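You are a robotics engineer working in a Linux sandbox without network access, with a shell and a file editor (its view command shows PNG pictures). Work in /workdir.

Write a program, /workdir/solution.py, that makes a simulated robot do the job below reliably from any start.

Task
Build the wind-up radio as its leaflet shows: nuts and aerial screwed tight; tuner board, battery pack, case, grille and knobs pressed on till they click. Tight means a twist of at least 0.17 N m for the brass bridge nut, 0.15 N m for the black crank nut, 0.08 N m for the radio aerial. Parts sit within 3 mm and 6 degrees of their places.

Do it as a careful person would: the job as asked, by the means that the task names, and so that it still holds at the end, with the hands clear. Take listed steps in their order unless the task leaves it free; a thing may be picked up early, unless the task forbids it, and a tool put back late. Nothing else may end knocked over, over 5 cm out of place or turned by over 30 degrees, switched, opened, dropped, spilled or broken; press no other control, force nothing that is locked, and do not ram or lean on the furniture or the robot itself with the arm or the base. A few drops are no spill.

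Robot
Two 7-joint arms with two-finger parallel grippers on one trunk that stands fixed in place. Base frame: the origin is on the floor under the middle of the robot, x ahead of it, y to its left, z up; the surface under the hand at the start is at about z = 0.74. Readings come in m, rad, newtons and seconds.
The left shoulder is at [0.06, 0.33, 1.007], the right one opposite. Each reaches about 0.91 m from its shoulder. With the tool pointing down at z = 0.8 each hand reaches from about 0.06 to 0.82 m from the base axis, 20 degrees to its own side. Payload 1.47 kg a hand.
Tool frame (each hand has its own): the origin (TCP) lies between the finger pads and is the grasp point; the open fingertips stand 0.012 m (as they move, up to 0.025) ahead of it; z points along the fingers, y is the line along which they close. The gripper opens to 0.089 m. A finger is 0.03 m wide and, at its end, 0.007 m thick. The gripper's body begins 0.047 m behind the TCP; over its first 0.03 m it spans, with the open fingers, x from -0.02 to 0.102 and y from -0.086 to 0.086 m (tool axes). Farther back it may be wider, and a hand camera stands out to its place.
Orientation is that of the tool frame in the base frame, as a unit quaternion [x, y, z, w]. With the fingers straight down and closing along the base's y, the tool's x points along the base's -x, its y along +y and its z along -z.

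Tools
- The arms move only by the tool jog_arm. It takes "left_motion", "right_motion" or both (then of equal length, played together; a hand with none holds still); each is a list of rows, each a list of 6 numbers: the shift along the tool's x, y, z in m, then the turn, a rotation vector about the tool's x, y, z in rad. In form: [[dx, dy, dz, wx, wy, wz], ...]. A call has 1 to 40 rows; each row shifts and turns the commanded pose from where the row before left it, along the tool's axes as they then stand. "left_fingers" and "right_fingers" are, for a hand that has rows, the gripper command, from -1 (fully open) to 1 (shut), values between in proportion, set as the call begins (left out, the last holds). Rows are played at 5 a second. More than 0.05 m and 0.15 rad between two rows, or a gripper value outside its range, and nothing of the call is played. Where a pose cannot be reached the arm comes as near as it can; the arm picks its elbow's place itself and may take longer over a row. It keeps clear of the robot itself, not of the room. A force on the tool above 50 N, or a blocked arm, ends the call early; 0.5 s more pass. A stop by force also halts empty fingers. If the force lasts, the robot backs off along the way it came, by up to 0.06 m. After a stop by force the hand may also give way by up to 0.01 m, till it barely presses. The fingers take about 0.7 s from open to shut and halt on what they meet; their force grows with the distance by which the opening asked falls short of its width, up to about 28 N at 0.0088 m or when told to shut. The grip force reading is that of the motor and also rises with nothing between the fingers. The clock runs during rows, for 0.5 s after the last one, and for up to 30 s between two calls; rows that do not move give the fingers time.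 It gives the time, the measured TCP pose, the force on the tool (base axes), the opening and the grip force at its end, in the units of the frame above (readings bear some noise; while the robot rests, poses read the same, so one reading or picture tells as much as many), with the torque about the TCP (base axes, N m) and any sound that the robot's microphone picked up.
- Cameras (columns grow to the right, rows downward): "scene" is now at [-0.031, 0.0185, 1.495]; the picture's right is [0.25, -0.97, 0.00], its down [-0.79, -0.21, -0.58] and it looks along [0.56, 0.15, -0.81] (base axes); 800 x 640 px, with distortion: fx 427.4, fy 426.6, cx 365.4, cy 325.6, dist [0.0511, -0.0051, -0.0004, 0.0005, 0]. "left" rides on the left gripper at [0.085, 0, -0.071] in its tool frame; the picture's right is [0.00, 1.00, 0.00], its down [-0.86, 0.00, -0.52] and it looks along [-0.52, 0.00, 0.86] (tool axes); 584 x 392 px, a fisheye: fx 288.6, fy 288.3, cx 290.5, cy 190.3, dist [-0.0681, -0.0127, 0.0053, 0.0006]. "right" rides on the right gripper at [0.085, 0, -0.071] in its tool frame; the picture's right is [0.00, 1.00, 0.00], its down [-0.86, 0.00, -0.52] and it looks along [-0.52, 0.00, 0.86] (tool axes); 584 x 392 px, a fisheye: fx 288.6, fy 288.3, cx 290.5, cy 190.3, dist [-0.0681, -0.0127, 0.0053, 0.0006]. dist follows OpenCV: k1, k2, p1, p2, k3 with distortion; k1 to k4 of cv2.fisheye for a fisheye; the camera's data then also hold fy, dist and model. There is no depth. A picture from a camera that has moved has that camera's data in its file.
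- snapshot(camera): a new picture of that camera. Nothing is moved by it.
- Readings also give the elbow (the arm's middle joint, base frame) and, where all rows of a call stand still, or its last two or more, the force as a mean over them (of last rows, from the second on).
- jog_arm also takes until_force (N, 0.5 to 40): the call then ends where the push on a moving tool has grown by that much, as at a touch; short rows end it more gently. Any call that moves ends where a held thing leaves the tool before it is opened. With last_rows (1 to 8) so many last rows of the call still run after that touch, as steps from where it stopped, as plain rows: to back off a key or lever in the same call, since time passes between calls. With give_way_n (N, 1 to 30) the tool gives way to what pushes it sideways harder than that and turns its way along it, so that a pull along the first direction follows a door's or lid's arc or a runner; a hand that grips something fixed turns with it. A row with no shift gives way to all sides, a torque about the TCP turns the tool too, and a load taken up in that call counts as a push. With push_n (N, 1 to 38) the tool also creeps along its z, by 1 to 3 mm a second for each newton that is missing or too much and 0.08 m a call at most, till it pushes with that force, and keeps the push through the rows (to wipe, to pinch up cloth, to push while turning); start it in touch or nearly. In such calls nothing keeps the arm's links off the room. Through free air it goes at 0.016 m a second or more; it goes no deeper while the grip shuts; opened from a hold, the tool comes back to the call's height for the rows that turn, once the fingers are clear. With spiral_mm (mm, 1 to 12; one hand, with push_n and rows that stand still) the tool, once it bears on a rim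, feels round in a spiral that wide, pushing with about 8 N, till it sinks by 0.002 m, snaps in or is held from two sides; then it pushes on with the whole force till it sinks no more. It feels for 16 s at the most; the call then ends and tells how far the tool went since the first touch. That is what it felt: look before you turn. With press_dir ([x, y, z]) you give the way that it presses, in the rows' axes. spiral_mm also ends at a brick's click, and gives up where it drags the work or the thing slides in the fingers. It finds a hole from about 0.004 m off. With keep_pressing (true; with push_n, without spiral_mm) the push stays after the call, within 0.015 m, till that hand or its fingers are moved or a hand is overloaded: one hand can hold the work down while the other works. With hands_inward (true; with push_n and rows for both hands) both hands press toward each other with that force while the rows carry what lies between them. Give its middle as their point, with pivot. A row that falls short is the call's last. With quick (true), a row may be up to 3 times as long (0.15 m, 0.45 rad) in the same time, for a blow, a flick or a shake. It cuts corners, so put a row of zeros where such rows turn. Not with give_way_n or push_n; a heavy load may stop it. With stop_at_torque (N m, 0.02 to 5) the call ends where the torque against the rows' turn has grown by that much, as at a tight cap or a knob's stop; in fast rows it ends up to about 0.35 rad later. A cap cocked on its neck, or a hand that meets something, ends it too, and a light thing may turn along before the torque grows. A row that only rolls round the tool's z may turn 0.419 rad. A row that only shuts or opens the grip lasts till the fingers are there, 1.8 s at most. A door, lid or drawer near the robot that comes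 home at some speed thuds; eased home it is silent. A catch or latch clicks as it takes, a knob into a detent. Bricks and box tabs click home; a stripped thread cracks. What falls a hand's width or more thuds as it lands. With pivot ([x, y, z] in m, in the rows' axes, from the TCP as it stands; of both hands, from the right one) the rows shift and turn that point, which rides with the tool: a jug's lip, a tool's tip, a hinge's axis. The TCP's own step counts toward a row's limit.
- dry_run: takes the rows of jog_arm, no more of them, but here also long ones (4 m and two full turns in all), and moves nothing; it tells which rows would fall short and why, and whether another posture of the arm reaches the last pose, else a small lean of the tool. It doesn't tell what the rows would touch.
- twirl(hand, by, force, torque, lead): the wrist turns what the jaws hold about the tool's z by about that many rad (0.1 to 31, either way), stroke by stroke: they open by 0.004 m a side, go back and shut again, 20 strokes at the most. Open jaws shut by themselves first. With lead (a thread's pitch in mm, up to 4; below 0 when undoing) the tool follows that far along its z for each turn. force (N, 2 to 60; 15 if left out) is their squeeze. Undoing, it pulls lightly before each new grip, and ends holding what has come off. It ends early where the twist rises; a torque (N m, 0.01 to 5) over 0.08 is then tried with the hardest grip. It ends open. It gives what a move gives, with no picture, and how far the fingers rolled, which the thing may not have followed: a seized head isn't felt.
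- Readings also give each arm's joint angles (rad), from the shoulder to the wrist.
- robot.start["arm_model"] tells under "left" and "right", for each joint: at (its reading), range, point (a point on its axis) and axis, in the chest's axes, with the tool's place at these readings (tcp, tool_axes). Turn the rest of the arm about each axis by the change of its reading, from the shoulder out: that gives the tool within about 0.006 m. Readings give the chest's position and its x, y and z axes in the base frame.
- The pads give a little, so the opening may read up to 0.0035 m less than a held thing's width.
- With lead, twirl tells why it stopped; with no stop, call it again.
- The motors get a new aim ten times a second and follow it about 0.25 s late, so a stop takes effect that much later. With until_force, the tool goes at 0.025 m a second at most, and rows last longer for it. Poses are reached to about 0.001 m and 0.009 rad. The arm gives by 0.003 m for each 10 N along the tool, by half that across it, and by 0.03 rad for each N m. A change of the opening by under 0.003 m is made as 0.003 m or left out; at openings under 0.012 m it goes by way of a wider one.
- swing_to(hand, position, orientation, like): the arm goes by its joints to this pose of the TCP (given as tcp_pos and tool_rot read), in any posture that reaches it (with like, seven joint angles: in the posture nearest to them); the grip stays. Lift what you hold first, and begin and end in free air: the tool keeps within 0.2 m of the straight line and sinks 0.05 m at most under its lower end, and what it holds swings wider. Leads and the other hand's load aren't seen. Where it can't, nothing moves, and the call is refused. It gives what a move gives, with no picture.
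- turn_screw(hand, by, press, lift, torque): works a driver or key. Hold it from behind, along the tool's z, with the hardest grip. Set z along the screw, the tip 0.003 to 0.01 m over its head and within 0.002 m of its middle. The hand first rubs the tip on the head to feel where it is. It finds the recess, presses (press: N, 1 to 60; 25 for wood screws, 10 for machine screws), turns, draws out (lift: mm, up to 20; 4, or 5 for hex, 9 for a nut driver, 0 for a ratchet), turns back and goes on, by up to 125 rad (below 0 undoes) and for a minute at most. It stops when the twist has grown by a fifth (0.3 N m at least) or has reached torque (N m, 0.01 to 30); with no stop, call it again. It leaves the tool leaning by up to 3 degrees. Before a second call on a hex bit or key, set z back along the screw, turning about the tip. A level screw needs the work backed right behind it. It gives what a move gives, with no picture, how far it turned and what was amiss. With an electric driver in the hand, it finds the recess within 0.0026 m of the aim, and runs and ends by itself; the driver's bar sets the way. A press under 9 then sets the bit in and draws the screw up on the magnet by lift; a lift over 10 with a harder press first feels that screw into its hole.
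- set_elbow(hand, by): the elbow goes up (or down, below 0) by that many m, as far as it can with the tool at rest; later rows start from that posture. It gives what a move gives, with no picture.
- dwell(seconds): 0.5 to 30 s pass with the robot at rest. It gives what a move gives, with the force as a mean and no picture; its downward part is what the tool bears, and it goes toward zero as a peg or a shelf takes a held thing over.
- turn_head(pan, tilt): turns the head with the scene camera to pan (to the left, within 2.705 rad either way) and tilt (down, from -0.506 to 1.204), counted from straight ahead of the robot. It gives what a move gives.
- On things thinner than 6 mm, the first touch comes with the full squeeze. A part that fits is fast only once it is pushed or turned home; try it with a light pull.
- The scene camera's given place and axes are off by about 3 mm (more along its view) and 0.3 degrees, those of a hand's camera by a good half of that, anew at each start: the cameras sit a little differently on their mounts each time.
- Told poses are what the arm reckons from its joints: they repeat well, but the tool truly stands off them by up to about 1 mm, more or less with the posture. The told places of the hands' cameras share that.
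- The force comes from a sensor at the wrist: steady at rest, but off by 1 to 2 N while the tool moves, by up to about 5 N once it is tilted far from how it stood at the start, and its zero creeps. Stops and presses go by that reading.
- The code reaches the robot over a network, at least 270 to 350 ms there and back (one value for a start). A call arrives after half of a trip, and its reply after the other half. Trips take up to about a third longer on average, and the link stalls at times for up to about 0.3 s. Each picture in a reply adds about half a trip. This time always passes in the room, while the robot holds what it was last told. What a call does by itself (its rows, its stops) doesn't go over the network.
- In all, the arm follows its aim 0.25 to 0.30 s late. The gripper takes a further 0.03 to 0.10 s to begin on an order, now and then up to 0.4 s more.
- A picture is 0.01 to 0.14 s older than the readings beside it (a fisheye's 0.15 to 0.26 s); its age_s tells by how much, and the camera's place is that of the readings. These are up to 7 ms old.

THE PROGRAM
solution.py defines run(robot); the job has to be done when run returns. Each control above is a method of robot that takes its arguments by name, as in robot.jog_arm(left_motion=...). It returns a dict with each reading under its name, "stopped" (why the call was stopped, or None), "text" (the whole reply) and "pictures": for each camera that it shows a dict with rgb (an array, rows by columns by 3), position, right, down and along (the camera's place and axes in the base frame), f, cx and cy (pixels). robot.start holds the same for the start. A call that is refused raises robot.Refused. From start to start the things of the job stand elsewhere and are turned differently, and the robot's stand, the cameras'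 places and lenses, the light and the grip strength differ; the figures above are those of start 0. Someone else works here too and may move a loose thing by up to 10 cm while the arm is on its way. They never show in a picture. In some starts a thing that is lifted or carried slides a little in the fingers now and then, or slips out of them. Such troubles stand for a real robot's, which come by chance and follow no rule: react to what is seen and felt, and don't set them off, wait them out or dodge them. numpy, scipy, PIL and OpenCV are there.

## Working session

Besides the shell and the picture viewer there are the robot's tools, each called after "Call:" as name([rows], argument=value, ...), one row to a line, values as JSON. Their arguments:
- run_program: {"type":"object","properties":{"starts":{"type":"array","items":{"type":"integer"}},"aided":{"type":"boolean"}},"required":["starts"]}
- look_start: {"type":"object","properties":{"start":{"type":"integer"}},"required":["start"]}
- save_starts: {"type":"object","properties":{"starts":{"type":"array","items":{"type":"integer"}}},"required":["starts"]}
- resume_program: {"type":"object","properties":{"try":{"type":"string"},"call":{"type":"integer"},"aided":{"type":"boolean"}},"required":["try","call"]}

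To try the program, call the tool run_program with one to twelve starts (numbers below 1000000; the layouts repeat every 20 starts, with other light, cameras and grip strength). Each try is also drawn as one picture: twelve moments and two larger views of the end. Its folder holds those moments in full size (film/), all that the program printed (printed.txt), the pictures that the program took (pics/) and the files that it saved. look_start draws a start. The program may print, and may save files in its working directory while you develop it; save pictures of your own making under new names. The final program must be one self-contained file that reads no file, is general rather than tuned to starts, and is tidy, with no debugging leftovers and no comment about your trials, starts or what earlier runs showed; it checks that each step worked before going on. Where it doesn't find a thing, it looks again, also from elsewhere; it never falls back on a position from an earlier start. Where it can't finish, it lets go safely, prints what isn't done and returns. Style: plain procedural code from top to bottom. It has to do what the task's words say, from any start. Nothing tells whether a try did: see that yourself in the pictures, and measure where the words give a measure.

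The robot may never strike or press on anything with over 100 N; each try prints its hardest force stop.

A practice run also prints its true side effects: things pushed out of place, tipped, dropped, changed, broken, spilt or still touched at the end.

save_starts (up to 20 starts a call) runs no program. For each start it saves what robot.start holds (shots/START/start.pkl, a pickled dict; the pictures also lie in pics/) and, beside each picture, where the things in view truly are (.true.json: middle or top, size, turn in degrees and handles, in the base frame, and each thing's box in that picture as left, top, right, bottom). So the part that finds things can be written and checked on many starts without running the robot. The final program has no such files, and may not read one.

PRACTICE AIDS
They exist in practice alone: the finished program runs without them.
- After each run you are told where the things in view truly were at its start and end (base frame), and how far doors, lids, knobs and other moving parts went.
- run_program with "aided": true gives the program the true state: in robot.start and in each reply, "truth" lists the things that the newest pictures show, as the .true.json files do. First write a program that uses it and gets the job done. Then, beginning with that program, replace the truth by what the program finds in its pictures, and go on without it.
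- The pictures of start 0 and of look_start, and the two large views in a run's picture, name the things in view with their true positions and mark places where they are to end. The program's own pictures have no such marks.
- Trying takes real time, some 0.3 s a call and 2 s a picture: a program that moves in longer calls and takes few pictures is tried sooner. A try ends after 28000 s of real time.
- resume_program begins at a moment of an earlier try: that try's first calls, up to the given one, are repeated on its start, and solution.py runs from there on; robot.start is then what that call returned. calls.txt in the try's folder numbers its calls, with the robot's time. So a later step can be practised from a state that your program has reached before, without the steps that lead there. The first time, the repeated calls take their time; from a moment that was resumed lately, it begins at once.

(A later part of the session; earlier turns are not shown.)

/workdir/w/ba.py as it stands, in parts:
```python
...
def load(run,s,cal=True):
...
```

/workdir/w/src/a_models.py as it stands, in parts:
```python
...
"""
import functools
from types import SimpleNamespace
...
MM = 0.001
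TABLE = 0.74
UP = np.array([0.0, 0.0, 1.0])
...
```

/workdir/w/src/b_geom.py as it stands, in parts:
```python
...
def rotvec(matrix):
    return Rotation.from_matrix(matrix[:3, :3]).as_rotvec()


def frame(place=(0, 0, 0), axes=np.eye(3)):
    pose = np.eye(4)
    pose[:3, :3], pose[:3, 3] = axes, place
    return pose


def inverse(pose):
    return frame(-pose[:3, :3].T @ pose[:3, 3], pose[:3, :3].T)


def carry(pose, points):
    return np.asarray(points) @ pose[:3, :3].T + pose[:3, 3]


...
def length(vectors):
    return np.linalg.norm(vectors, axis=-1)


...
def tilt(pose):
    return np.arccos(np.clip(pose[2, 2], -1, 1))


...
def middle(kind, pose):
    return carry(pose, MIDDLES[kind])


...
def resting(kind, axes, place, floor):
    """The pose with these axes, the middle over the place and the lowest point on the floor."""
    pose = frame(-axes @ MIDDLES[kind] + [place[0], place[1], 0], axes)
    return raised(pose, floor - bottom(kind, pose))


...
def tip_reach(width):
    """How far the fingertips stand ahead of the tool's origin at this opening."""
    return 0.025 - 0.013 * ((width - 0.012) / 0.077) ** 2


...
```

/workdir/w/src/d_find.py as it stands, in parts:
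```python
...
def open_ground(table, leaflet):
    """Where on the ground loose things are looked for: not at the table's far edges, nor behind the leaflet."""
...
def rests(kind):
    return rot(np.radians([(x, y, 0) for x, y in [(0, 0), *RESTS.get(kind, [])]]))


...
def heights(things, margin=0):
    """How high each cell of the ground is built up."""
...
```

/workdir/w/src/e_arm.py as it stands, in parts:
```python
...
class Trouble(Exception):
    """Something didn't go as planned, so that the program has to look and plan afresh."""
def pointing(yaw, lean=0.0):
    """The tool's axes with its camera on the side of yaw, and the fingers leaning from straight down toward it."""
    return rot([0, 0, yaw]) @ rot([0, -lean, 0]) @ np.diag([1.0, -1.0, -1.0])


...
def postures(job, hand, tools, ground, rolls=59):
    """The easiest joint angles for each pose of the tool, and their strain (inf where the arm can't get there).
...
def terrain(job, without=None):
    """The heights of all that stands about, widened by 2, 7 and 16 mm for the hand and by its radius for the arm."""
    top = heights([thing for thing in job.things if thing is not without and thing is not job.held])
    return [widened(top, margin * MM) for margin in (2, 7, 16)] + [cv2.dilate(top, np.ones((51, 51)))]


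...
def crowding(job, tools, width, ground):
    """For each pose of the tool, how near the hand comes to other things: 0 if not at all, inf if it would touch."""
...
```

View /workdir/w/leaf.png

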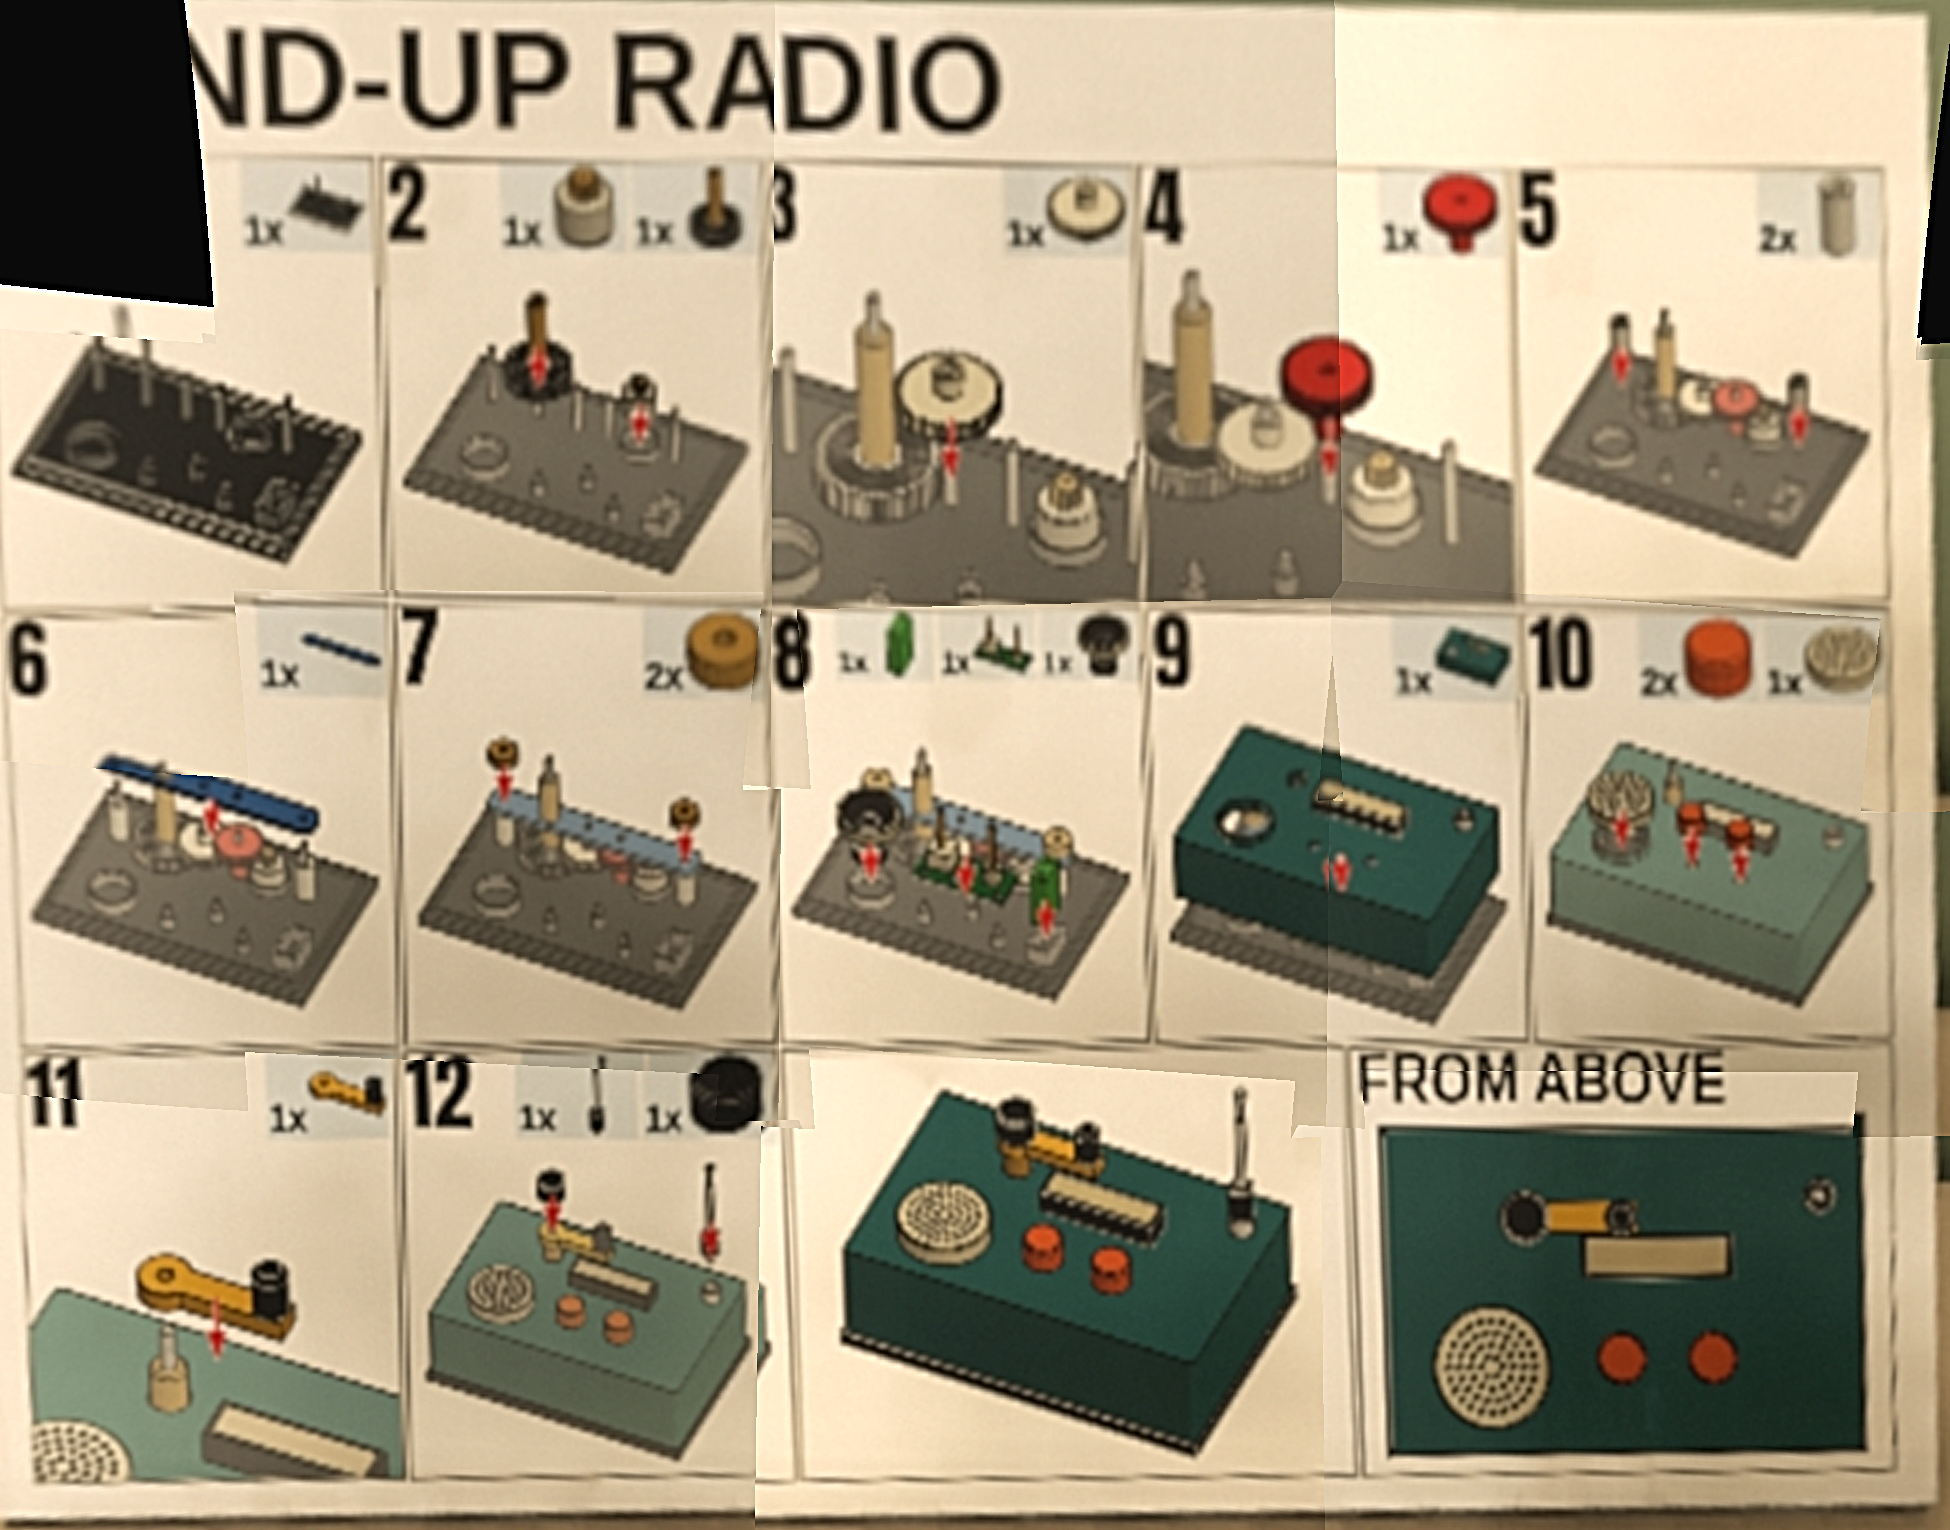

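```bash
cd /workdir/w && cat dev0.py; cat ../solution.py; ls ../runs | head -40; ls ../start0 ../start0/pics; python3 -c "
import json;d=json.load(open('../shots/0/pics/000_scene.true.json'))
print(d.keys())
for t in d['things']: print(t)"
```

```text
import numpy as np, time, json, pickle
from scipy.spatial.transform import Rotation
def rot(v): return Rotation.from_rotvec(v).as_matrix()
def down(yaw=0.,pitch=0.): return rot([0,0,yaw])@rot([0,-pitch,0])@np.diag([-1.,1,-1])
SH={'left':np.array([.06,.33,1.007]),'right':np.array([.06,-.33,1.007])}
LO=np.array([-3.054,-2.02,-3.054,-.05,-3.054,-1.658,-3.054]);HI=np.array([3.054,2.05,3.054,3.159,3.054,3.106,3.054])
def ik(h,p,R):
    q7=np.linspace(-2.95,2.95,119); c,s=np.cos(q7)[:,None],np.sin(q7)[:,None]
    x6=-R[:,0]*c+R[:,1]*s; y6=-R[:,0]*s-R[:,1]*c; z6=R[:,2]
    w=p+.076*x6-.2469*z6-SH[h]; d=np.linalg.norm(w,axis=1); u=w/d[:,None]
    L1,L2=np.hypot(.0525,.293),np.hypot(.0775,.3425); a1,a2=np.arctan2(.0525,.293),np.arctan2(.0775,.3425)
    bend=np.arccos(np.clip((d*d-L1*L1-L2*L2)/(2*L1*L2),-1,1)); q4=bend+a1+a2
    lean=np.arctan2(L2*np.sin(bend),L1+L2*np.cos(bend))+a1
    g=q4-lean
    k=(u*y6).sum(1); e1=y6-k[:,None]*u; n1=np.linalg.norm(e1,axis=1); e1/=n1[:,None]; e2=np.cross(u,e1)
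    cp=-np.cos(g)*k/(np.sin(g)*n1); e2*=-np.sign(e2[:,2:3]+1e-12)
    v=np.clip(cp,-1,1)[:,None]*e1+np.sqrt(1-np.clip(cp,-1,1)**2)[:,None]*e2
    n=np.cross(u,v); z3=np.cos(lean)[:,None]*u-np.sin(lean)[:,None]*v; z5=np.cos(g)[:,None]*u+np.sin(g)[:,None]*v
    x3=np.cross(n,z3); x4=np.cross(n,z5)
    q1=np.arctan2(z3[:,1],z3[:,0]); q2=np.arccos(np.clip(z3[:,2],-1,1)); q3=np.arctan2(n[:,2],-x3[:,2])
    flip=np.abs(q3)>np.pi/2; wrap=lambda a:(a+np.pi)%(2*np.pi)-np.pi
    q1=np.where(flip,wrap(q1+np.pi),q1);q2=np.where(flip,-q2,q2);q3=np.where(flip,wrap(q3+np.pi),q3)
    q5=np.arctan2(-(y6*x4).sum(1),(y6*n).sum(1)); q6=np.arctan2(-(x6*z5).sum(1),z5@z6)
    q=np.stack([q1,q2,q3,q4,q5,q6,q7],1)
    ok=(np.abs(cp)<1)&(d<L1+L2-.008)&(q>LO+.08).all(1)&(q<HI-.08).all(1)
    cost=np.where(ok,n[:,2]**2*4+.3*q5**2+np.maximum(np.abs(q7)-2.6,0)**2*4+(np.maximum(d-.6,0)/.04)**2,np.inf)
    i=np.argmin(cost)
    return (q[i]*([-1,1,-1,1,-1,1,-1] if h=='left' else 1),cost[i])
S={}
def init(robot): S.clear();S.update(robot.start);S['robot']=robot
def call(name,**k):
    t=time.time(); r=getattr(S['robot'],name)(**k); S.update({a:b for a,b in r.items() if a!='pictures'}); S['dt']=time.time()-t; return r
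def pose(h): return np.array(S[h+'_tcp_pos']),Rotation.from_quat(S[h+'_tool_rot']).as_matrix()
def swing(h,p,R):
    q,c=ik(h,np.array(p),R)
    k={'like':q.tolist()} if c<np.inf else {}
    return call('swing_to',hand=h,position=list(map(float,p)),orientation=Rotation.from_matrix(R).as_quat().tolist(),**k)
def rows(p0,R0,p,R,step=.04,turn=.13):
    w=Rotation.from_matrix(R0.T@R).as_rotvec(); d=np.array(p)-p0
    n=int(max(np.linalg.norm(d)/step,np.linalg.norm(w)/turn))+1
    return [list((R0@rot(w*i/n)).T@d/n)+list(w/n) for i in range(n)]
def jog(h,p,R,step=.04,still=0,**k):
    return call('jog_arm',**{h+'_motion':rows(*pose(h),p,R,step)+[[0]*6]*still},**k)
def snap(c): return S['robot'].snapshot(camera=c)
def show(h,tag=''):
    print(tag,'t',S['t'],'real %.2f'%S['dt'],S[h+'_tcp_pos'],S[h+'_tool_rot'],'F',S[h+'_force'],'w',S[h+'_grip_width'],S[h+'_grasp_force'],'stop',S['stopped'],flush=True)
def extra(r):
    return [l for l in r['text'].split('\n') if not l.startswith(('left_','right_','t:','chest','head pan'))]
import sys,os; sys.path.insert(0,'/workdir/w')
from dev0 import *
PARK={'left':([.28,.48,1.05],down(np.pi*.6)),'right':([.28,-.40,1.05],down(-np.pi*.6))}
def run(robot):
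    init(robot)
    for i in range(3):
        r=swing('right',*PARK['right']); show('right'); print(extra(r),S['right_joint angles'],S['right_elbow'])
    r=call('jog_arm',right_motion=rows(*pose('right'),*PARK['right'])); show('right'); print(extra(r),S['right_joint angles'],S['right_elbow'])
002_start0
003_start1
003_start10
003_start4
004_start26
004_start29
004_start6
004_start9
005_start0
005_start1
005_start10
005_start12
005_start13
005_start15
005_start16
005_start18
005_start2
005_start4
005_start6
005_start8
006_start0
../start0:
pics

../start0/pics:
000_left.json
000_left.png
000_right.json
000_right.png
000_scene.json
000_scene.png
dict_keys(['time_s', 'things'])
{'name': 'radio chassis', 'centre': [0.462, 0.219, 0.796], 'size': [0.242, 0.154, 0.112], 'yaw': -180.0, 'tilt': 0, 'foot_top_z': [0.74, 0.852], 'box': [279, 278, 380, 383]}
{'name': 'spring drum', 'centre': [0.7, -0.037, 0.78], 'size': [0.052, 0.052, 0.08], 'yaw': 18.0, 'tilt': 0, 'foot_top_z': [0.74, 0.82], 'box': [452, 244, 479, 280]}
{'name': 'cream gear', 'centre': [0.571, -0.083, 0.771], 'size': [0.043, 0.043, 0.034], 'yaw': -51.0, 'tilt': 0, 'foot_top_z': [0.754, 0.788], 'box': [470, 298, 494, 317]}
{'name': 'red gear', 'centre': [0.354, 0.005, 0.757], 'size': [0.038, 0.038, 0.033], 'yaw': -114.0, 'tilt': 0, 'foot_top_z': [0.74, 0.773], 'box': [412, 376, 436, 399]}
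{'name': 'small dynamo', 'centre': [0.509, -0.235, 0.754], 'size': [0.028, 0.028, 0.032], 'yaw': -30.0, 'tilt': 128, 'foot_top_z': [0.729, 0.779], 'box': [542, 342, 561, 358]}
{'name': 'white spacer', 'centre': [0.343, 0.087, 0.757], 'size': [0.015, 0.015, 0.035], 'yaw': -56.0, 'tilt': 0, 'foot_top_z': [0.74, 0.775], 'box': [376, 378, 385, 393]}
{'name': 'white spacer', 'centre': [0.313, 0.223, 0.757], 'size': [0.015, 0.015, 0.035], 'yaw': 104.0, 'tilt': 0, 'foot_top_z': [0.74, 0.775], 'box': [304, 376, 314, 391]}
{'name': 'blue gear bridge', 'centre': [0.492, -0.026, 0.769], 'size': [0.19, 0.026, 0.006], 'yaw': -90.0, 'tilt': 0, 'foot_top_z': [0.766, 0.772], 'box': [405, 319, 497, 347]}
{'name': 'small loudspeaker', 'centre': [0.585, -0.257, 0.764], 'size': [0.055, 0.055, 0.048], 'yaw': 93.0, 'tilt': 0, 'foot_top_z': [0.74, 0.788], 'box': [554, 304, 585, 333]}
{'name': 'yellow crank', 'centre': [0.299, 0.294, 0.755], 'size': [0.067, 0.022, 0.03], 'yaw': 99.0, 'tilt': 0, 'foot_top_z': [0.74, 0.77], 'box': [254, 375, 291, 392]}
{'name': 'brass bridge nut', 'centre': [0.326, 0.098, 0.747], 'size': [0.023, 0.023, 0.014], 'yaw': -147.0, 'tilt': 0, 'foot_top_z': [0.74, 0.754], 'box': [366, 387, 379, 401]}
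{'name': 'brass bridge nut', 'centre': [0.635, 0.171, 0.747], 'size': [0.023, 0.023, 0.014], 'yaw': -55.0, 'tilt': 0, 'foot_top_z': [0.74, 0.754], 'box': [368, 267, 379, 278]}
{'name': 'tuner board', 'centre': [0.626, 0.379, 0.749], 'size': [0.084, 0.038, 0.062], 'yaw': -77.0, 'tilt': 109, 'foot_top_z': [0.721, 0.777], 'box': [278, 245, 309, 271]}
{'name': 'green battery pack', 'centre': [0.4, 0.518, 0.747], 'size': [0.015, 0.029, 0.05], 'yaw': -66.0, 'tilt': 90, 'foot_top_z': [0.74, 0.755], 'box': [180, 314, 205, 330]}
{'name': 'teal radio case', 'centre': [0.621, 0.628, 0.779], 'size': [0.238, 0.15, 0.078], 'yaw': 51.0, 'tilt': 0, 'foot_top_z': [0.74, 0.818], 'box': [136, 188, 244, 288]}
{'name': 'speaker grille', 'centre': [0.298, 0.52, 0.747], 'size': [0.058, 0.058, 0.013], 'yaw': -63.0, 'tilt': 0, 'foot_top_z': [0.74, 0.753], 'box': [152, 348, 184, 375]}
```

```bash
cd /workdir/w && cat > src/f_plan.py <<'EOF'


# ---------------------------------------------------------------------------------------------------- planning


def step(kind, x, y, z, entry, finish="set"):
    """A part's place on the chassis, the height at which it first meets what takes it (mm), and how it is made fast."""
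    return SimpleNamespace(kind=kind, place=frame(np.array([x, y, z]) * MM), entry=(entry - z) * MM, finish=finish)


STEPS = [step("dynamo", 41.2, 35, 11.7, 21.5), step("drum", -50, 35, 11.7, 111),
         step("cream gear", -15, 35, 11.7, 54.5), step("red gear", 15, 35, 11.7, 54.5),
         step("spacer", -92, 35, 11.7, 64.5), step("spacer", 74, 35, 11.7, 64.5), step("bridge", -9, 35, 47, 111),
         step("brass nut", -92, 35, 53, 64.5, "screw"), step("brass nut", 74, 35, 53, 64.5, "screw"),
         step("battery", 94, -35, 12, 27.7, "press"), step("tuner", 20, -35, 23.7, 32.5, "press"),
         step("speaker", -68, -35, 11.7, 21.5), step("case", 0, 0, 11.7, 52, "press"),
         step("knob", -3, -31, 76, 85, "press"), step("knob", 43, -31, 76, 85, "press"),
         step("grille", -68, -35, 75, 80.7, "press"), step("crank", -50, 35, 92, 111),
         step("aerial", 98, 45, 75.7, 85.7, "screw"), step("black nut", -50, 35, 101, 111, "screw")]

# Where a part is pinched, the best first: the width, the direction of the pads' faces in degrees from its x, and the
# upright line (x, y, z0, z1) midway between the pads, in mm.
HANDLES = {"dynamo": [(27.6, 0, 0, 0, 0, 21.8)], "drum": [(16, 0, 0, 0, 14, 80)], "spacer": [(15.6, 0, 0, 0, 0, 35.2)],
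           "cream gear": [(42.8, 0, 0, 0, 15, 24), (12.8, 0, 0, 0, 24, 34.2), (17.6, 0, 0, 0, 0, 15)],
           "red gear": [(38.4, 0, 0, 0, 24, 33), (13.2, 0, 0, 0, 0, 14.5)], "bridge": [(26, 0, 1, 0, 0, 6)],
           "brass nut": [(24, 0, 0, 0, 3, 14.2)], "black nut": [(24.6, 0, 0, 0, 0, 16)],
           "battery": [(28, 0, 0, 0, 1, 49), (14, 90, 0, 0, 1, 49)], "case": [(20, 0, 0, 16.5, 63, 78)],
           "tuner": [(64.4, 90, -0.7, 4, 3, 17.6), (51.6, 90, 0, 4, 20, 61)],
           "speaker": [(55.6, 0, 0, 0, 41.7, 48.3), (32, 0, 0, 0, 0, 20)],
           "knob": [(24.8, 0, 0, 0, 0, 15.8)], "grille": [(57.8, 0, 0, 0, 0, 12.3)],
           "crank": [(23.6, 0, 0, 0, 0, 8.6), (13.4, 0, 26, 0, 0, 8.4), (67.4, 90, 21.9, 0, 0, 8.4)],
           "aerial": [(15.4, 0, 0, 0, 10, 31), (5.6, 0, 0, 0, 31, 84)]}
# From what slant, in degrees, a part that is let go on the table still comes to stand upright.
SLANTS = {"dynamo": 30, "drum": 20, "cream gear": 10, "red gear": 5, "spacer": 10, "brass nut": 20, "black nut": 25,
          "tuner": 35, "speaker": 10, "knob": 25, "grille": 75, "crank": 25, "bridge": 0, "case": 0}
PAD = np.array([14.7, 36]) * MM
REGRIP = 5.0


@functools.cache
def grips(kind):
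    """All ways to hold this kind of thing: the tool's poses in its frame, the widths, and how insecure they are."""
    poses, widths, costs = [], [], []
    for rank, (width, side, x, y, z0, z1) in enumerate(HANDLES[kind]):
        tip, line = tip_reach(width * MM), np.linspace([x, y, z0], [x, y, z1], 40) * MM
        anchors = np.linspace([x, y, z0 + 3], [x, y, z1 - 3], int(np.clip((z1 - z0) / 3, 2, 7))) * MM
        for yaw, lean in itertools.product((side, side + 180), range(0, 360, 10)):
            axes = pointing(np.radians(yaw), np.radians(lean))
            for anchor, (aside, depth) in itertools.product(anchors, ((0, 1.3), (0, 5), (0, 9), (-10, 5), (10, 5))):
                pose = frame(anchor - axes @ [aside * MM, 0, tip - depth * MM], axes)
                touch, hull = carry(inverse(pose), line), carry(inverse(pose), HULLS[kind])
                held = (z1 - z0) * np.mean((np.abs(touch[:, 0]) < PAD[0] - MM) & (np.abs(touch[:, 2] - tip + PAD[1] / 2) < PAD[1] / 2))
                in_the_way = (np.abs(hull[:, 1]) > (width / 2 + 0.6) * MM) & (np.abs(hull[:, 0]) < PAD[0] + 1.5 * MM)
                if (held > min(6.5, 0.65 * (z1 - z0)) and (depth > 2 or lean % 180 == 0) and hull[:, 2].min() > -43 * MM
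                        and not (in_the_way & (hull[:, 2] < tip + MM)).any()):
                    poses.append(pose)
                    widths.append(width * MM)
                    costs.append(0.4 * rank + 0.03 * abs(aside) + 6 / min(held, 20) + 0.5 / depth + 0.6 * (lean > 0))
    return SimpleNamespace(poses=np.array(poses), widths=np.array(widths), costs=np.array(costs))


def spins(kind):
    """The turns about its axis that leave a thing looking the same."""
    count = 24 if kind in ROUND else 2 if kind == "battery" else 1
    return np.array([frame(axes=rot([0, 0, 2 * np.pi * i / count])) for i in range(count)])


def levelled(kind, pose):
    """The pose of a round thing spun till its y is level."""
    return pose @ frame(axes=rot([0, 0, np.arctan2(pose[2, 1], pose[2, 0]) * (kind in ROUND)]))


def backed(tools, by):
    return tools @ frame([0, 0, -by])


def awkwardness(job, kind, poses, chosen, ground):
    """For each pose of the thing and each chosen grip: the tool's pose, and how much it leans and is crowded."""
    tools = (poses[:, None] @ grips(kind).poses[chosen]).reshape(-1, 4, 4)
    widths = np.tile(grips(kind).widths[chosen], len(poses))
    lean = np.arccos(np.clip(-tools[:, 2, 2], -1, 1))
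    cost = np.where((lean < 1.13) & (np.abs(tools[:, 2, 1]) < 0.5), 1.2 * lean ** 2 + 6 * tools[:, 2, 1] ** 2, np.inf)
    for width, back in itertools.product(set(widths), (0, 0.02, 0.04)):
        rows = np.flatnonzero(np.isfinite(cost) & (widths == width) & ((lean > 0.1) | (back == 0)))
        for some in np.array_split(rows, len(rows) // 300 + 1):
            cost[some] += crowding(job, backed(tools[some], back), width, ground) * (0.1 if back else 1)
    return tools, cost


def effort(job, kind, poses, chosen, ground, rise=0.08):
    """What it costs each hand, at each pose of the thing and by each chosen grip, to hold it there and lift it."""
    tools, cost = awkwardness(job, kind, poses, chosen, ground)
    costs, rows = np.tile(cost, (2, 1)), np.flatnonzero(np.isfinite(cost))
    for (side, hand), some in itertools.product(enumerate(HANDS), np.array_split(rows, len(rows) // 500 + 1)):
        costs[side, some] += np.maximum(*(postures(job, hand, there, ground)[1] for there in (
            tools[some], frame([0, 0, rise]) @ backed(tools[some], 0.02)))) / 2
    return costs.reshape(2, len(poses), len(chosen))


def layings(kind):
    """The ways to put a thing down: its axes when let go, the number of the rest that it falls into, and the risk."""
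    ways = []
    stands = [rest @ spin[:3, :3] for rest in rests(kind)[kind not in SLANTS:] for spin in spins(kind)[::12 if kind in ROUND else 1]]
    for number, stand in enumerate(stands):
        upright = stand[2, 2] > 0.99
        most = SLANTS[kind] if upright else 0 if stand[2, 2] < -0.99 else 20
        for slant, axis in itertools.product(range(-most, most + 1, 5), np.eye(3)[kind in ROUND:2]):
            ways.append((rot(np.radians(slant) * axis) @ stand, number, 2 * (slant / (most + 5)) ** 2 + 1.5 * (not upright)))
    return stands, *map(np.array, zip(*ways))


def free_spots(job, thing, goal):
    """Some roomy places on the table on the way from the thing to its goal, and what speaks against each."""
    free = job.open_ground & job.table & (heights([other for other in job.things if other is not thing]) < TABLE + MM)
    room = cv2.distanceTransform(np.uint8(free), cv2.DIST_L2, 5)[::5, ::5].ravel() * CELL - RADII[thing.kind]
    places = GROUND[::5, ::5].reshape(-1, 2)
    cost = np.where(room > 0.012, 25 * np.maximum(0.06 - room, 0) + 8 * np.maximum(np.abs(places[:, 0] - 0.45) - 0.13, 0)
                    + 2 * length(places - thing.pose[:2, 3]) + 3 * length(places - goal[:2, 3]), np.inf)
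    spots = []
    while len(spots) < 14 and np.isfinite(cost.min()):
        spots.append((places[cost.argmin()], cost.min()))
        cost[length(places - spots[-1][0]) < 0.065] = np.inf
    return spots


def seats(job, step):
    """The poses in which a part sits rightly."""
    return job.chassis.pose @ step.place @ spins(step.kind)


def final_effort(job, step, ground):
    """For each hand and grip, what it costs to put the part in. Only what can't stand is put in from aside."""
    grip = grips(step.kind)
    lean = np.arccos(np.clip(-grip.poses[:, 2, 2], -1, 1))
    central = (np.abs(carry(frame(), grip.poses[:, :3, 3])[:, :2] - np.array([handle[2:4] for handle in HANDLES[step.kind]])[:, None] * MM).max(2) < MM).any(0)
    chosen = np.flatnonzero((lean < 0.01) & central | (lean > 0.01) & (lean < 1.13) & (step.kind not in SLANTS))
    costs = np.full((2, len(lean)), np.inf)
    costs[:, chosen] = effort(job, step.kind, seats(job, step), chosen, ground, step.entry + 0.04).min(1)
    return costs + grip.costs


def plan(job, thing, step, doubt=0.0):
    """How to go on with a part: the hand, the grip's number, the part's pose as that grip sees it, and the pose in
    which to lay it down afresh (None if it goes straight to its place). doubt shakes up the choice."""
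    kind, ground, grip = thing.kind, terrain(job, thing), grips(thing.kind)
    poses = levelled(kind, thing.pose) @ spins(kind)[:12 if kind in ROUND else 1]
    final = final_effort(job, step, ground)
    whims = doubt * job.random.random((2, len(poses), len(grip.costs)))
    chosen = np.flatnonzero(np.isfinite(final).any(0))
    direct = effort(job, kind, poses, chosen, ground) + whims[..., chosen] + final[:, None, chosen]
    best = (np.inf, None)
    if np.isfinite(direct).any():
        side, spin, number = np.unravel_index(direct.argmin(), direct.shape)
        best = (direct.min(), (HANDS[side], chosen[number], poses[spin], None))
    if best[0] > final.min() + REGRIP + 3:
        best = min(best, detour(job, thing, step, poses, final, whims, ground), key=lambda way: way[0])
    if best[1] is None:
        raise Trouble(f"no way was found to take the {kind}")
    return best[1]


def detour(job, thing, step, poses, final, whims, ground):
    """The cost and the plan of the best way to lay a part down so that it can be taken better."""
    kind, grip = thing.kind, grips(thing.kind)
    stands, axes, outcomes, risks = layings(kind)
    every, bare = np.arange(len(grip.costs)), [np.full_like(ground[0], TABLE)] * 4

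    def on_bare_table(attitudes):
        lying = np.array([resting(kind, attitude, (0.5, 0.2), TABLE) for attitude in attitudes])
        return awkwardness(job, kind, lying, every, bare)[1].reshape(len(lying), -1)

    taking, laying, onward = on_bare_table(stands), on_bare_table(axes) + risks[:, None] + grip.costs + REGRIP, final
    for _ in range(3):
        prospects = laying + (taking + onward.min(0)).min(1)[outcomes, None]
        onward = np.minimum(final, prospects.min(0))
    chosen = np.flatnonzero(np.isfinite(prospects.min(0)))
    first = effort(job, kind, poses, chosen, ground) + whims[..., chosen]
    spots = free_spots(job, thing, seats(job, step)[0])
    yaws = rot(np.outer(np.arange(12) * np.pi / 6, UP))

    def all_over(attitude):
        lying = np.array([resting(kind, yaw @ attitude, (0, 0), TABLE) for yaw in yaws])
        return np.concatenate([frame([*place, 0]) @ lying for place, _ in spots])

    @functools.cache
    def afterwards(outcome):
        costs = taking[outcome] + onward
        numbers = np.unique(np.argsort(costs + 0.3 * job.random.random(costs.shape))[:, :8])
        costs = (effort(job, kind, all_over(stands[outcome]), numbers, ground) + onward[:, None, numbers]).min((0, 2))
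        costs = costs.reshape(len(spots), -1) + [[cost] for _, cost in spots]
        return (costs.min(1).repeat(len(yaws)) if kind in ROUND and abs(stands[outcome][2, 2]) > 0.99 else costs.ravel())

    best, hopes = (np.inf, None), first.min(1) + prospects.min(0)[chosen]
    for side, column in zip(*np.unravel_index(np.argsort(hopes.ravel())[:40], hopes.shape)):
        if not spots or hopes[side, column] > best[0] - 4 or np.isinf(hopes[side, column]):
            break
        number, start = chosen[column], poses[first[side, :, column].argmin()]
        for way in np.argsort(prospects[:, number])[:4]:
            if np.isfinite(prospects[way, number]):
                lying = all_over(axes[way])
                turn = np.trace(lying[:, :3, :3] @ start[:3, :3].T, axis1=1, axis2=2)
                costs = (effort(job, kind, lying, [number], ground)[side, :, 0] + afterwards(outcomes[way]) + 0.15 * (3 - turn)
                         + first[side, :, column].min() + risks[way] + grip.costs[number] + REGRIP)
                if costs.min() < best[0]:
                    best = (costs.min(), (HANDS[side], number, start, lying[costs.argmin()]))
    return best
EOF
sed -i 's/^import functools$/import functools\nimport itertools/' src/a_models.py
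cat > t18.py <<'EOF'
from lib import *
def mock(s):
    d=pickle.load(open(f'../shots/{s}/start.pkl','rb')); table,th=pickle.load(open(f'lab{s}.pkl','rb'))
    job=SimpleNamespace(robot=SimpleNamespace(start=d),reading=d,things=th,held=None,table=table,random=np.random.default_rng(0))
    job.wall=GROUND[table][:,1].min()-.035
    job.open_ground=open_ground(table,[t for t in th if t.kind=='leaflet'][0]); job.chassis=[t for t in th if t.kind=='chassis'][0]
    for t in th: t.built=False
    return job
def gdesc(kind,n):
    g=grips(kind); P=g.poses[n]; w=g.widths[n]; tip=carry(P,[0,0,tip_reach(w)])*1e3
    return 'w%.0f th%.0f tip%s c%.1f'%(w*1e3,np.degrees(np.arctan2(P[2,0],-P[2,2])),tip.round(),g.costs[n])
def lean(T): return round(np.degrees(np.arctan2(T[2,0],-T[2,2])))
if __name__=='__main__':
  for s in map(int,sys.argv[1:]):
    job=mock(s)
    for st in STEPS:
        c=[t for t in job.things if t.kind==st.kind and not t.built]
        if not c: print(s,st.kind,'absent'); continue
        t=c[0]; line=f'{s} {st.kind} tilt{np.degrees(tilt(t.pose)):.0f} {t.pose[:2,3]}:'; t0=time.time(); n=0
        for n in range(5):
            try: hand,num,pose,lay=plan(job,t,st)
            except Trouble as e: line+=' FAIL'; n=9; break
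            G=grips(t.kind).poses[num]; line+=f' [{hand[0]} {gdesc(t.kind,num)} pick{lean(pose@G)}'
            if lay is None: line+=']'; break
            line+=f' put{lean(lay@G)} tilt{np.degrees(tilt(lay)):.0f} {lay[:2,3]}]'
            stands,axes,out,_=layings(t.kind); k=np.argmax(axes[:,2]@lay[2,:3]-1e-4*_); yaw=lay[:3,:3]@axes[k].T
            t.pose=resting(t.kind,yaw@stands[out[k]],middle(t.kind,lay),TABLE)
        t.pose=seats(job,st)[0]; t.built=True
        if len(sys.argv)==2 or n>1 or (n and t.kind not in('tuner',)) : print(line,'%.1fs'%(time.time()-t0),flush=True)
EOF
OMP_NUM_THREADS=1 python3 t18.py 0
```

```text
0 dynamo tilt128 [ 0.51 -0.22]: [r w28 th120 tip[-8.  0.  7.] c1.0 pick-8 put20 tilt100 [ 0.39 -0.07]] [l w28 th60 tip[-4.  0. 11.] c1.0 pick-30 put45 tilt15 [ 0.39 -0.09]] [r w28 th0 tip[ 0.  0. 11.] c0.7 pick0] 19.4s
0 drum tilt0 [ 0.7  -0.04]: [r w16 th10 tip[ 2.  0. 18.] c1.0 pick10 put10 tilt0 [ 0.38 -0.11]] [l w16 th0 tip[ 0.  0. 58.] c0.4 pick0] 7.2s
0 cream gear tilt0 [ 0.57 -0.08]: [l w43 th0 tip[ 0.  0. 14.] c0.8 pick0] 0.3s
0 red gear tilt0 [0.35 0.01]: [r w38 th0 tip[ 0.  0. 25.] c0.9 pick0] 0.2s
0 spacer tilt0 [0.34 0.09]: [l w16 th0 tip[ 0.  0. 23.] c0.5 pick0] 0.3s
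0 spacer tilt0 [0.31 0.22]: [r w16 th0 tip[ 0.  0. 13.] c0.4 pick0] 0.2s
0 bridge tilt0 [ 0.49 -0.03]: [l w26 th0 tip[1. 0. 2.] c1.8 pick0] 0.1s
0 brass nut tilt0 [0.33 0.1 ]: [l w24 th0 tip[0. 0. 2.] c0.6 pick0] 0.2s
0 brass nut tilt0 [0.63 0.17]: [l w24 th0 tip[0. 0. 2.] c0.6 pick0] 0.1s
0 battery tilt91 [0.41 0.5 ]: FAIL 8.7s
0 tuner tilt109 [0.65 0.39]: [l w64 th80 tip[-1. -3. 21.] c1.6 pick-29 put55 tilt25 [0.53 0.4 ]] [l w52 th0 tip[ 0.  4. 26.] c0.8 pick0] 5.6s
0 speaker tilt0 [ 0.59 -0.26]: [r w56 th0 tip[ 0.  0. 36.] c1.0 pick0 put0 tilt0 [ 0.38 -0.04]] [l w56 th0 tip[ 0.  0. 36.] c1.0 pick0] 4.5s
0 case tilt0 [0.62 0.63]: [l w20 th0 tip[ 0. 16. 64.] c0.5 pick0] 0.1s
0 knob tilt0 [0.41 0.37]: [l w25 th0 tip[0. 0. 1.] c0.5 pick0] 0.2s
0 knob tilt0 [0.33 0.45]: [l w25 th0 tip[0. 0. 1.] c0.5 pick0] 0.2s
0 grille tilt0 [0.3  0.52]: [l w58 th0 tip[0. 0. 2.] c0.7 pick0] 0.2s
0 crank tilt0 [0.3  0.27]: [r w67 th0 tip[22.  0.  0.] c1.7 pick0] 0.1s
0 aerial tilt0 [ 0.62 -0.15]: [r w6 th0 tip[ 0.  0. 41.] c0.8 pick0] 7.1s
0 black nut tilt0 [0.43 0.06]: [l w25 th0 tip[0. 0. 2.] c0.5 pick0] 0.2s
```

```bash
cd /workdir/w && sed -i 's/costs.append(0.4 \* rank + /costs.append(0.5 * rank ** 2 + /' src/f_plan.py && cat > t19.py <<'EOF'
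from t18 import *
kind=sys.argv[1]
for s in map(int,sys.argv[2:]):
    job=mock(s)
    for st in STEPS:
        c=[t for t in job.things if t.kind==st.kind and not t.built]
        if st.kind==kind: break
        if c: c[0].pose=seats(job,st)[0]; c[0].built=True
    t=c[0]; g=terrain(job,t); f=final_effort(job,st,g); G=grips(kind)
    th=np.degrees(np.arctan2(G.poses[:,2,0],-G.poses[:,2,2])).round()
    print(s,'seat',seats(job,st)[0][:2,3],'yaw %.0f'%np.degrees(rotvec(job.chassis.pose)[2]),len(th))
    for h in range(2):
        for w in sorted(set(G.widths)):
            print(' ',HANDS[h],w,{int(a):round(float(f[h,(th==a)&(G.widths==w)].min()),1) for a in range(-60,61,10) if np.isfinite(f[h,(th==a)&(G.widths==w)]).any()})
EOF
OMP_NUM_THREADS=1 python3 t19.py battery 0 1 2 4 6 8 10 12 13 15 16 18
```

```text
0 seat [0.37 0.25] yaw -180 4080
  left 0.014 {-50: 2.5, -40: 2.1, -30: 1.8, -20: 1.6, -10: 1.5, 0: 0.9, 10: 1.5, 20: 1.6, 30: 1.8, 40: 2.1, 50: 2.5, 60: 3.0}
  left 0.028 {-50: 2.8, -40: 1.6, -30: 1.3, -20: 1.1, -10: 1.0, 0: 0.4, 10: 1.3, 20: 1.4, 30: 1.7, 40: 2.0, 50: 2.4, 60: 3.5}
  right 0.014 {-50: 2.9, -40: 2.3, -30: 1.8, -20: 1.6, -10: 1.5, 0: 0.9, 10: 1.5, 20: 1.6, 30: 1.8, 40: 2.2, 50: 2.7, 60: 3.6}
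  right 0.028 {-60: 2.9, -50: 2.0, -40: 1.6, -30: 1.3, -20: 1.1, -10: 1.0, 0: 0.4, 10: 1.0, 20: 1.1, 30: 1.3, 40: 1.6, 50: 2.0, 60: 2.4}
1 seat [ 0.49 -0.04] yaw -90 4080
  left 0.014 {-50: 3.3, -40: 2.2, -30: 1.9, -20: 1.6, -10: 1.5, 0: 0.9, 10: 1.5, 20: 1.6, 30: 1.9, 40: 2.2, 50: 2.6, 60: 3.0}
  left 0.028 {-50: 3.0, -40: 1.8, -30: 1.3, -20: 1.1, -10: 1.0, 0: 0.4, 10: 1.0, 20: 1.1, 30: 1.3, 40: 1.7, 50: 2.1, 60: 3.3}
  right 0.014 {-50: 3.3, -40: 2.3, -30: 1.8, -20: 1.6, -10: 1.5, 0: 0.9, 10: 1.5, 20: 1.6, 30: 1.9, 40: 2.3, 50: 2.6, 60: 2.9}
  right 0.028 {-50: 2.1, -40: 1.7, -30: 1.3, -20: 1.1, -10: 1.0, 0: 0.4, 10: 1.0, 20: 1.1, 30: 1.3, 40: 1.6, 50: 2.0, 60: 2.5}
2 seat [0.49 0.11] yaw -90 4080
  left 0.014 {-60: 3.6, -50: 2.7, -40: 2.1, -30: 1.8, -20: 1.6, -10: 1.5, 0: 0.9, 10: 1.5, 20: 1.6, 30: 1.9, 40: 2.2, 50: 2.5, 60: 2.9}
  left 0.028 {-50: 2.6, -40: 1.6, -30: 1.3, -20: 1.1, -10: 1.0, 0: 0.4, 10: 1.0, 20: 1.1, 30: 1.3, 40: 1.6, 50: 1.9, 60: 2.4}
  right 0.014 {-60: 3.6, -50: 2.6, -40: 2.2, -30: 1.8, -20: 1.6, -10: 1.5, 0: 0.9, 10: 1.5, 20: 1.6, 30: 1.8, 40: 2.2, 50: 2.6, 60: 3.1}
  right 0.028 {-50: 2.7, -40: 1.7, -30: 1.3, -20: 1.1, -10: 1.0, 0: 0.4, 10: 1.0, 20: 1.1, 30: 1.3, 40: 1.7, 50: 2.1, 60: 2.5}
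4 seat [0.54 0.2 ] yaw 178 4080
  left 0.014 {-50: 2.7, -40: 2.1, -30: 1.8, -20: 1.6, -10: 1.5, 0: 0.9, 10: 1.5, 20: 1.6, 30: 1.8, 40: 2.1, 50: 2.5, 60: 2.9}
  left 0.028 {-60: 3.2, -50: 2.1, -40: 1.7, -30: 1.3, -20: 1.1, -10: 1.0, 0: 0.4, 10: 1.0, 20: 1.1, 30: 1.3, 40: 1.6, 50: 1.9, 60: 2.4}
  right 0.014 {-50: 2.8, -40: 2.2, -30: 1.8, -20: 1.6, -10: 1.6, 10: 1.6, 20: 1.6, 30: 1.8, 40: 2.1, 50: 2.6, 60: 4.0}
  right 0.028 {-60: 3.0, -50: 2.0, -40: 1.6, -30: 1.3, -20: 1.1, -10: 1.2, 10: 1.2, 20: 1.1, 30: 1.3, 40: 1.6, 50: 2.0, 60: 2.4}
6 seat [0.61 0.09] yaw 38 4080
  left 0.014 {-50: 3.3, -40: 2.4, -30: 1.8, -20: 1.6, -10: 1.5, 0: 0.9, 10: 1.5, 20: 1.6, 30: 1.8, 40: 2.2, 50: 2.6, 60: 4.0}
  left 0.028 {-50: 2.9, -40: 1.7, -30: 1.3, -20: 1.1, -10: 1.0, 0: 0.4, 10: 1.0, 20: 1.1, 30: 1.3, 40: 1.6, 50: 2.0, 60: 3.1}
  right 0.014 {-40: 4.0, -30: 2.4, -20: 2.1, -10: 1.9, 0: 1.2, 10: 1.9, 20: 2.1, 30: 2.4, 40: 3.5}
  right 0.028 {-50: 2.9, -40: 1.7, -30: 1.5, -20: 1.6, -10: 1.8, 0: 0.7, 10: 1.0, 20: 1.1, 30: 1.3, 40: 1.5, 50: 1.9, 60: 3.0}
8 seat [0.53 0.11] yaw -90 4080
  left 0.014 {-60: 3.6, -50: 2.7, -40: 2.2, -30: 1.8, -20: 1.6, -10: 1.5, 0: 0.9, 10: 1.5, 20: 1.6, 30: 1.9, 40: 2.2, 50: 2.5, 60: 2.8}
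  left 0.028 {-50: 2.7, -40: 1.6, -30: 1.3, -20: 1.1, -10: 1.0, 0: 0.4, 10: 1.0, 20: 1.1, 30: 1.3, 40: 1.6, 50: 1.9, 60: 2.5}
  right 0.014 {-60: 3.5, -50: 2.6, -40: 2.1, -30: 1.8, -20: 1.6, -10: 1.5, 0: 0.9, 10: 1.5, 20: 1.6, 30: 1.8, 40: 2.2, 50: 2.5, 60: 3.0}
  right 0.028 {-50: 2.8, -40: 1.6, -30: 1.3, -20: 1.1, -10: 1.0, 0: 0.4, 10: 1.0, 20: 1.1, 30: 1.3, 40: 1.6, 50: 2.0, 60: 2.5}
10 seat [0.53 0.11] yaw -90 4080
  left 0.014 {-50: 3.4, -40: 2.2, -30: 1.8, -20: 1.6, -10: 1.5, 0: 0.9, 10: 1.5, 20: 1.6, 30: 1.9, 40: 2.2, 50: 2.5, 60: 2.8}
  left 0.028 {-50: 2.7, -40: 1.6, -30: 1.3, -20: 1.1, -10: 1.0, 0: 0.4, 10: 1.0, 20: 1.1, 30: 1.3, 40: 1.6, 50: 1.9, 60: 2.4}
  right 0.014 {-50: 3.3, -40: 2.1, -30: 1.8, -20: 1.6, -10: 1.5, 0: 0.9, 10: 1.5, 20: 1.6, 30: 1.8, 40: 2.2, 50: 2.5, 60: 3.0}
  right 0.028 {-50: 2.8, -40: 1.6, -30: 1.3, -20: 1.1, -10: 1.0, 0: 0.4, 10: 1.0, 20: 1.1, 30: 1.3, 40: 1.6, 50: 2.0, 60: 2.5}
12 seat [0.7  0.26] yaw 55 4080
  left 0.014 {-50: 2.9, -40: 2.3, -30: 1.8, -20: 1.6, -10: 1.5, 0: 0.9, 10: 1.5, 20: 1.6, 30: 1.8, 40: 2.2, 50: 2.7, 60: 3.6}
  left 0.028 {-50: 2.9, -40: 1.7, -30: 1.3, -20: 1.1, -10: 1.0, 0: 0.4, 10: 1.0, 20: 1.1, 30: 1.3, 40: 1.6, 50: 2.0, 60: 3.1}
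  right 0.014 {}
  right 0.028 {-50: 3.4, 50: 2.6, 60: 3.7}
13 seat [0.6  0.02] yaw -58 4080
  left 0.014 {-50: 2.5, -40: 2.1, -30: 1.8, -20: 1.6, -10: 1.5, 0: 0.9, 10: 1.5, 20: 1.6, 30: 1.8, 40: 2.1, 50: 2.5, 60: 3.0}
  left 0.028 {-50: 3.0, -40: 1.8, -30: 1.3, -20: 1.1, -10: 1.0, 0: 0.4, 10: 1.0, 20: 1.1, 30: 1.3, 40: 1.7, 50: 2.1, 60: 3.1}
  right 0.014 {-50: 2.6, -40: 2.1, -30: 1.9, -20: 2.0, -10: 1.9, 0: 0.9, 10: 1.5, 20: 1.6, 30: 1.8, 40: 2.0, 50: 2.4, 60: 2.8}
  right 0.028 {-50: 2.1, -40: 1.6, -30: 1.3, -20: 1.1, -10: 1.0, 0: 0.4, 10: 1.0, 20: 1.1, 30: 1.3, 40: 1.6, 50: 2.0, 60: 2.5}
15 seat [0.48 0.05] yaw -91 4080
  left 0.014 {-60: 3.6, -50: 2.7, -40: 2.2, -30: 1.8, -20: 1.6, -10: 1.5, 0: 0.9, 10: 1.5, 20: 1.6, 30: 1.9, 40: 2.2, 50: 2.5, 60: 2.9}
  left 0.028 {-50: 2.7, -40: 1.6, -30: 1.3, -20: 1.1, -10: 1.0, 0: 0.4, 10: 1.0, 20: 1.1, 30: 1.3, 40: 1.6, 50: 1.9, 60: 2.6}
  right 0.014 {-60: 3.6, -50: 2.6, -40: 2.2, -30: 1.9, -20: 1.6, -10: 1.5, 0: 0.9, 10: 1.5, 20: 1.6, 30: 1.9, 40: 2.2, 50: 2.6, 60: 3.0}
  right 0.028 {-50: 2.9, -40: 1.7, -30: 1.3, -20: 1.1, -10: 1.0, 0: 0.4, 10: 1.0, 20: 1.1, 30: 1.3, 40: 1.7, 50: 2.1, 60: 2.5}
16 seat [0.59 0.37] yaw 104 4080
  left 0.014 {-50: 2.9, -40: 2.2, -30: 1.8, -20: 1.6, -10: 1.5, 0: 0.9, 10: 1.5, 20: 1.6, 30: 1.8, 40: 2.1, 50: 2.4, 60: 3.5}
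  left 0.028 {-50: 2.8, -40: 1.7, -30: 1.3, -20: 1.1, -10: 1.0, 0: 0.4, 10: 1.0, 20: 1.1, 30: 1.3, 40: 1.6, 50: 2.0, 60: 3.1}
  right 0.014 {}
  right 0.028 {}
18 seat [ 0.48 -0.04] yaw -90 4080
  left 0.014 {-60: 3.6, -50: 2.7, -40: 2.2, -30: 1.9, -20: 1.6, -10: 1.5, 0: 0.9, 10: 1.5, 20: 1.6, 30: 1.9, 40: 2.2, 50: 2.6, 60: 3.0}
  left 0.028 {-50: 3.0, -40: 1.8, -30: 1.3, -20: 1.1, -10: 1.0, 0: 0.4, 10: 1.0, 20: 1.1, 30: 1.3, 40: 1.7, 50: 2.1, 60: 3.3}
  right 0.014 {-60: 3.5, -50: 2.6, -40: 2.3, -30: 1.8, -20: 1.6, -10: 1.5, 0: 0.9, 10: 1.5, 20: 1.6, 30: 1.9, 40: 2.3, 50: 2.6, 60: 2.9}
  right 0.028 {-50: 2.1, -40: 1.7, -30: 1.3, -20: 1.1, -10: 1.0, 0: 0.4, 10: 1.0, 20: 1.1, 30: 1.3, 40: 1.6, 50: 2.0, 60: 2.5}
```

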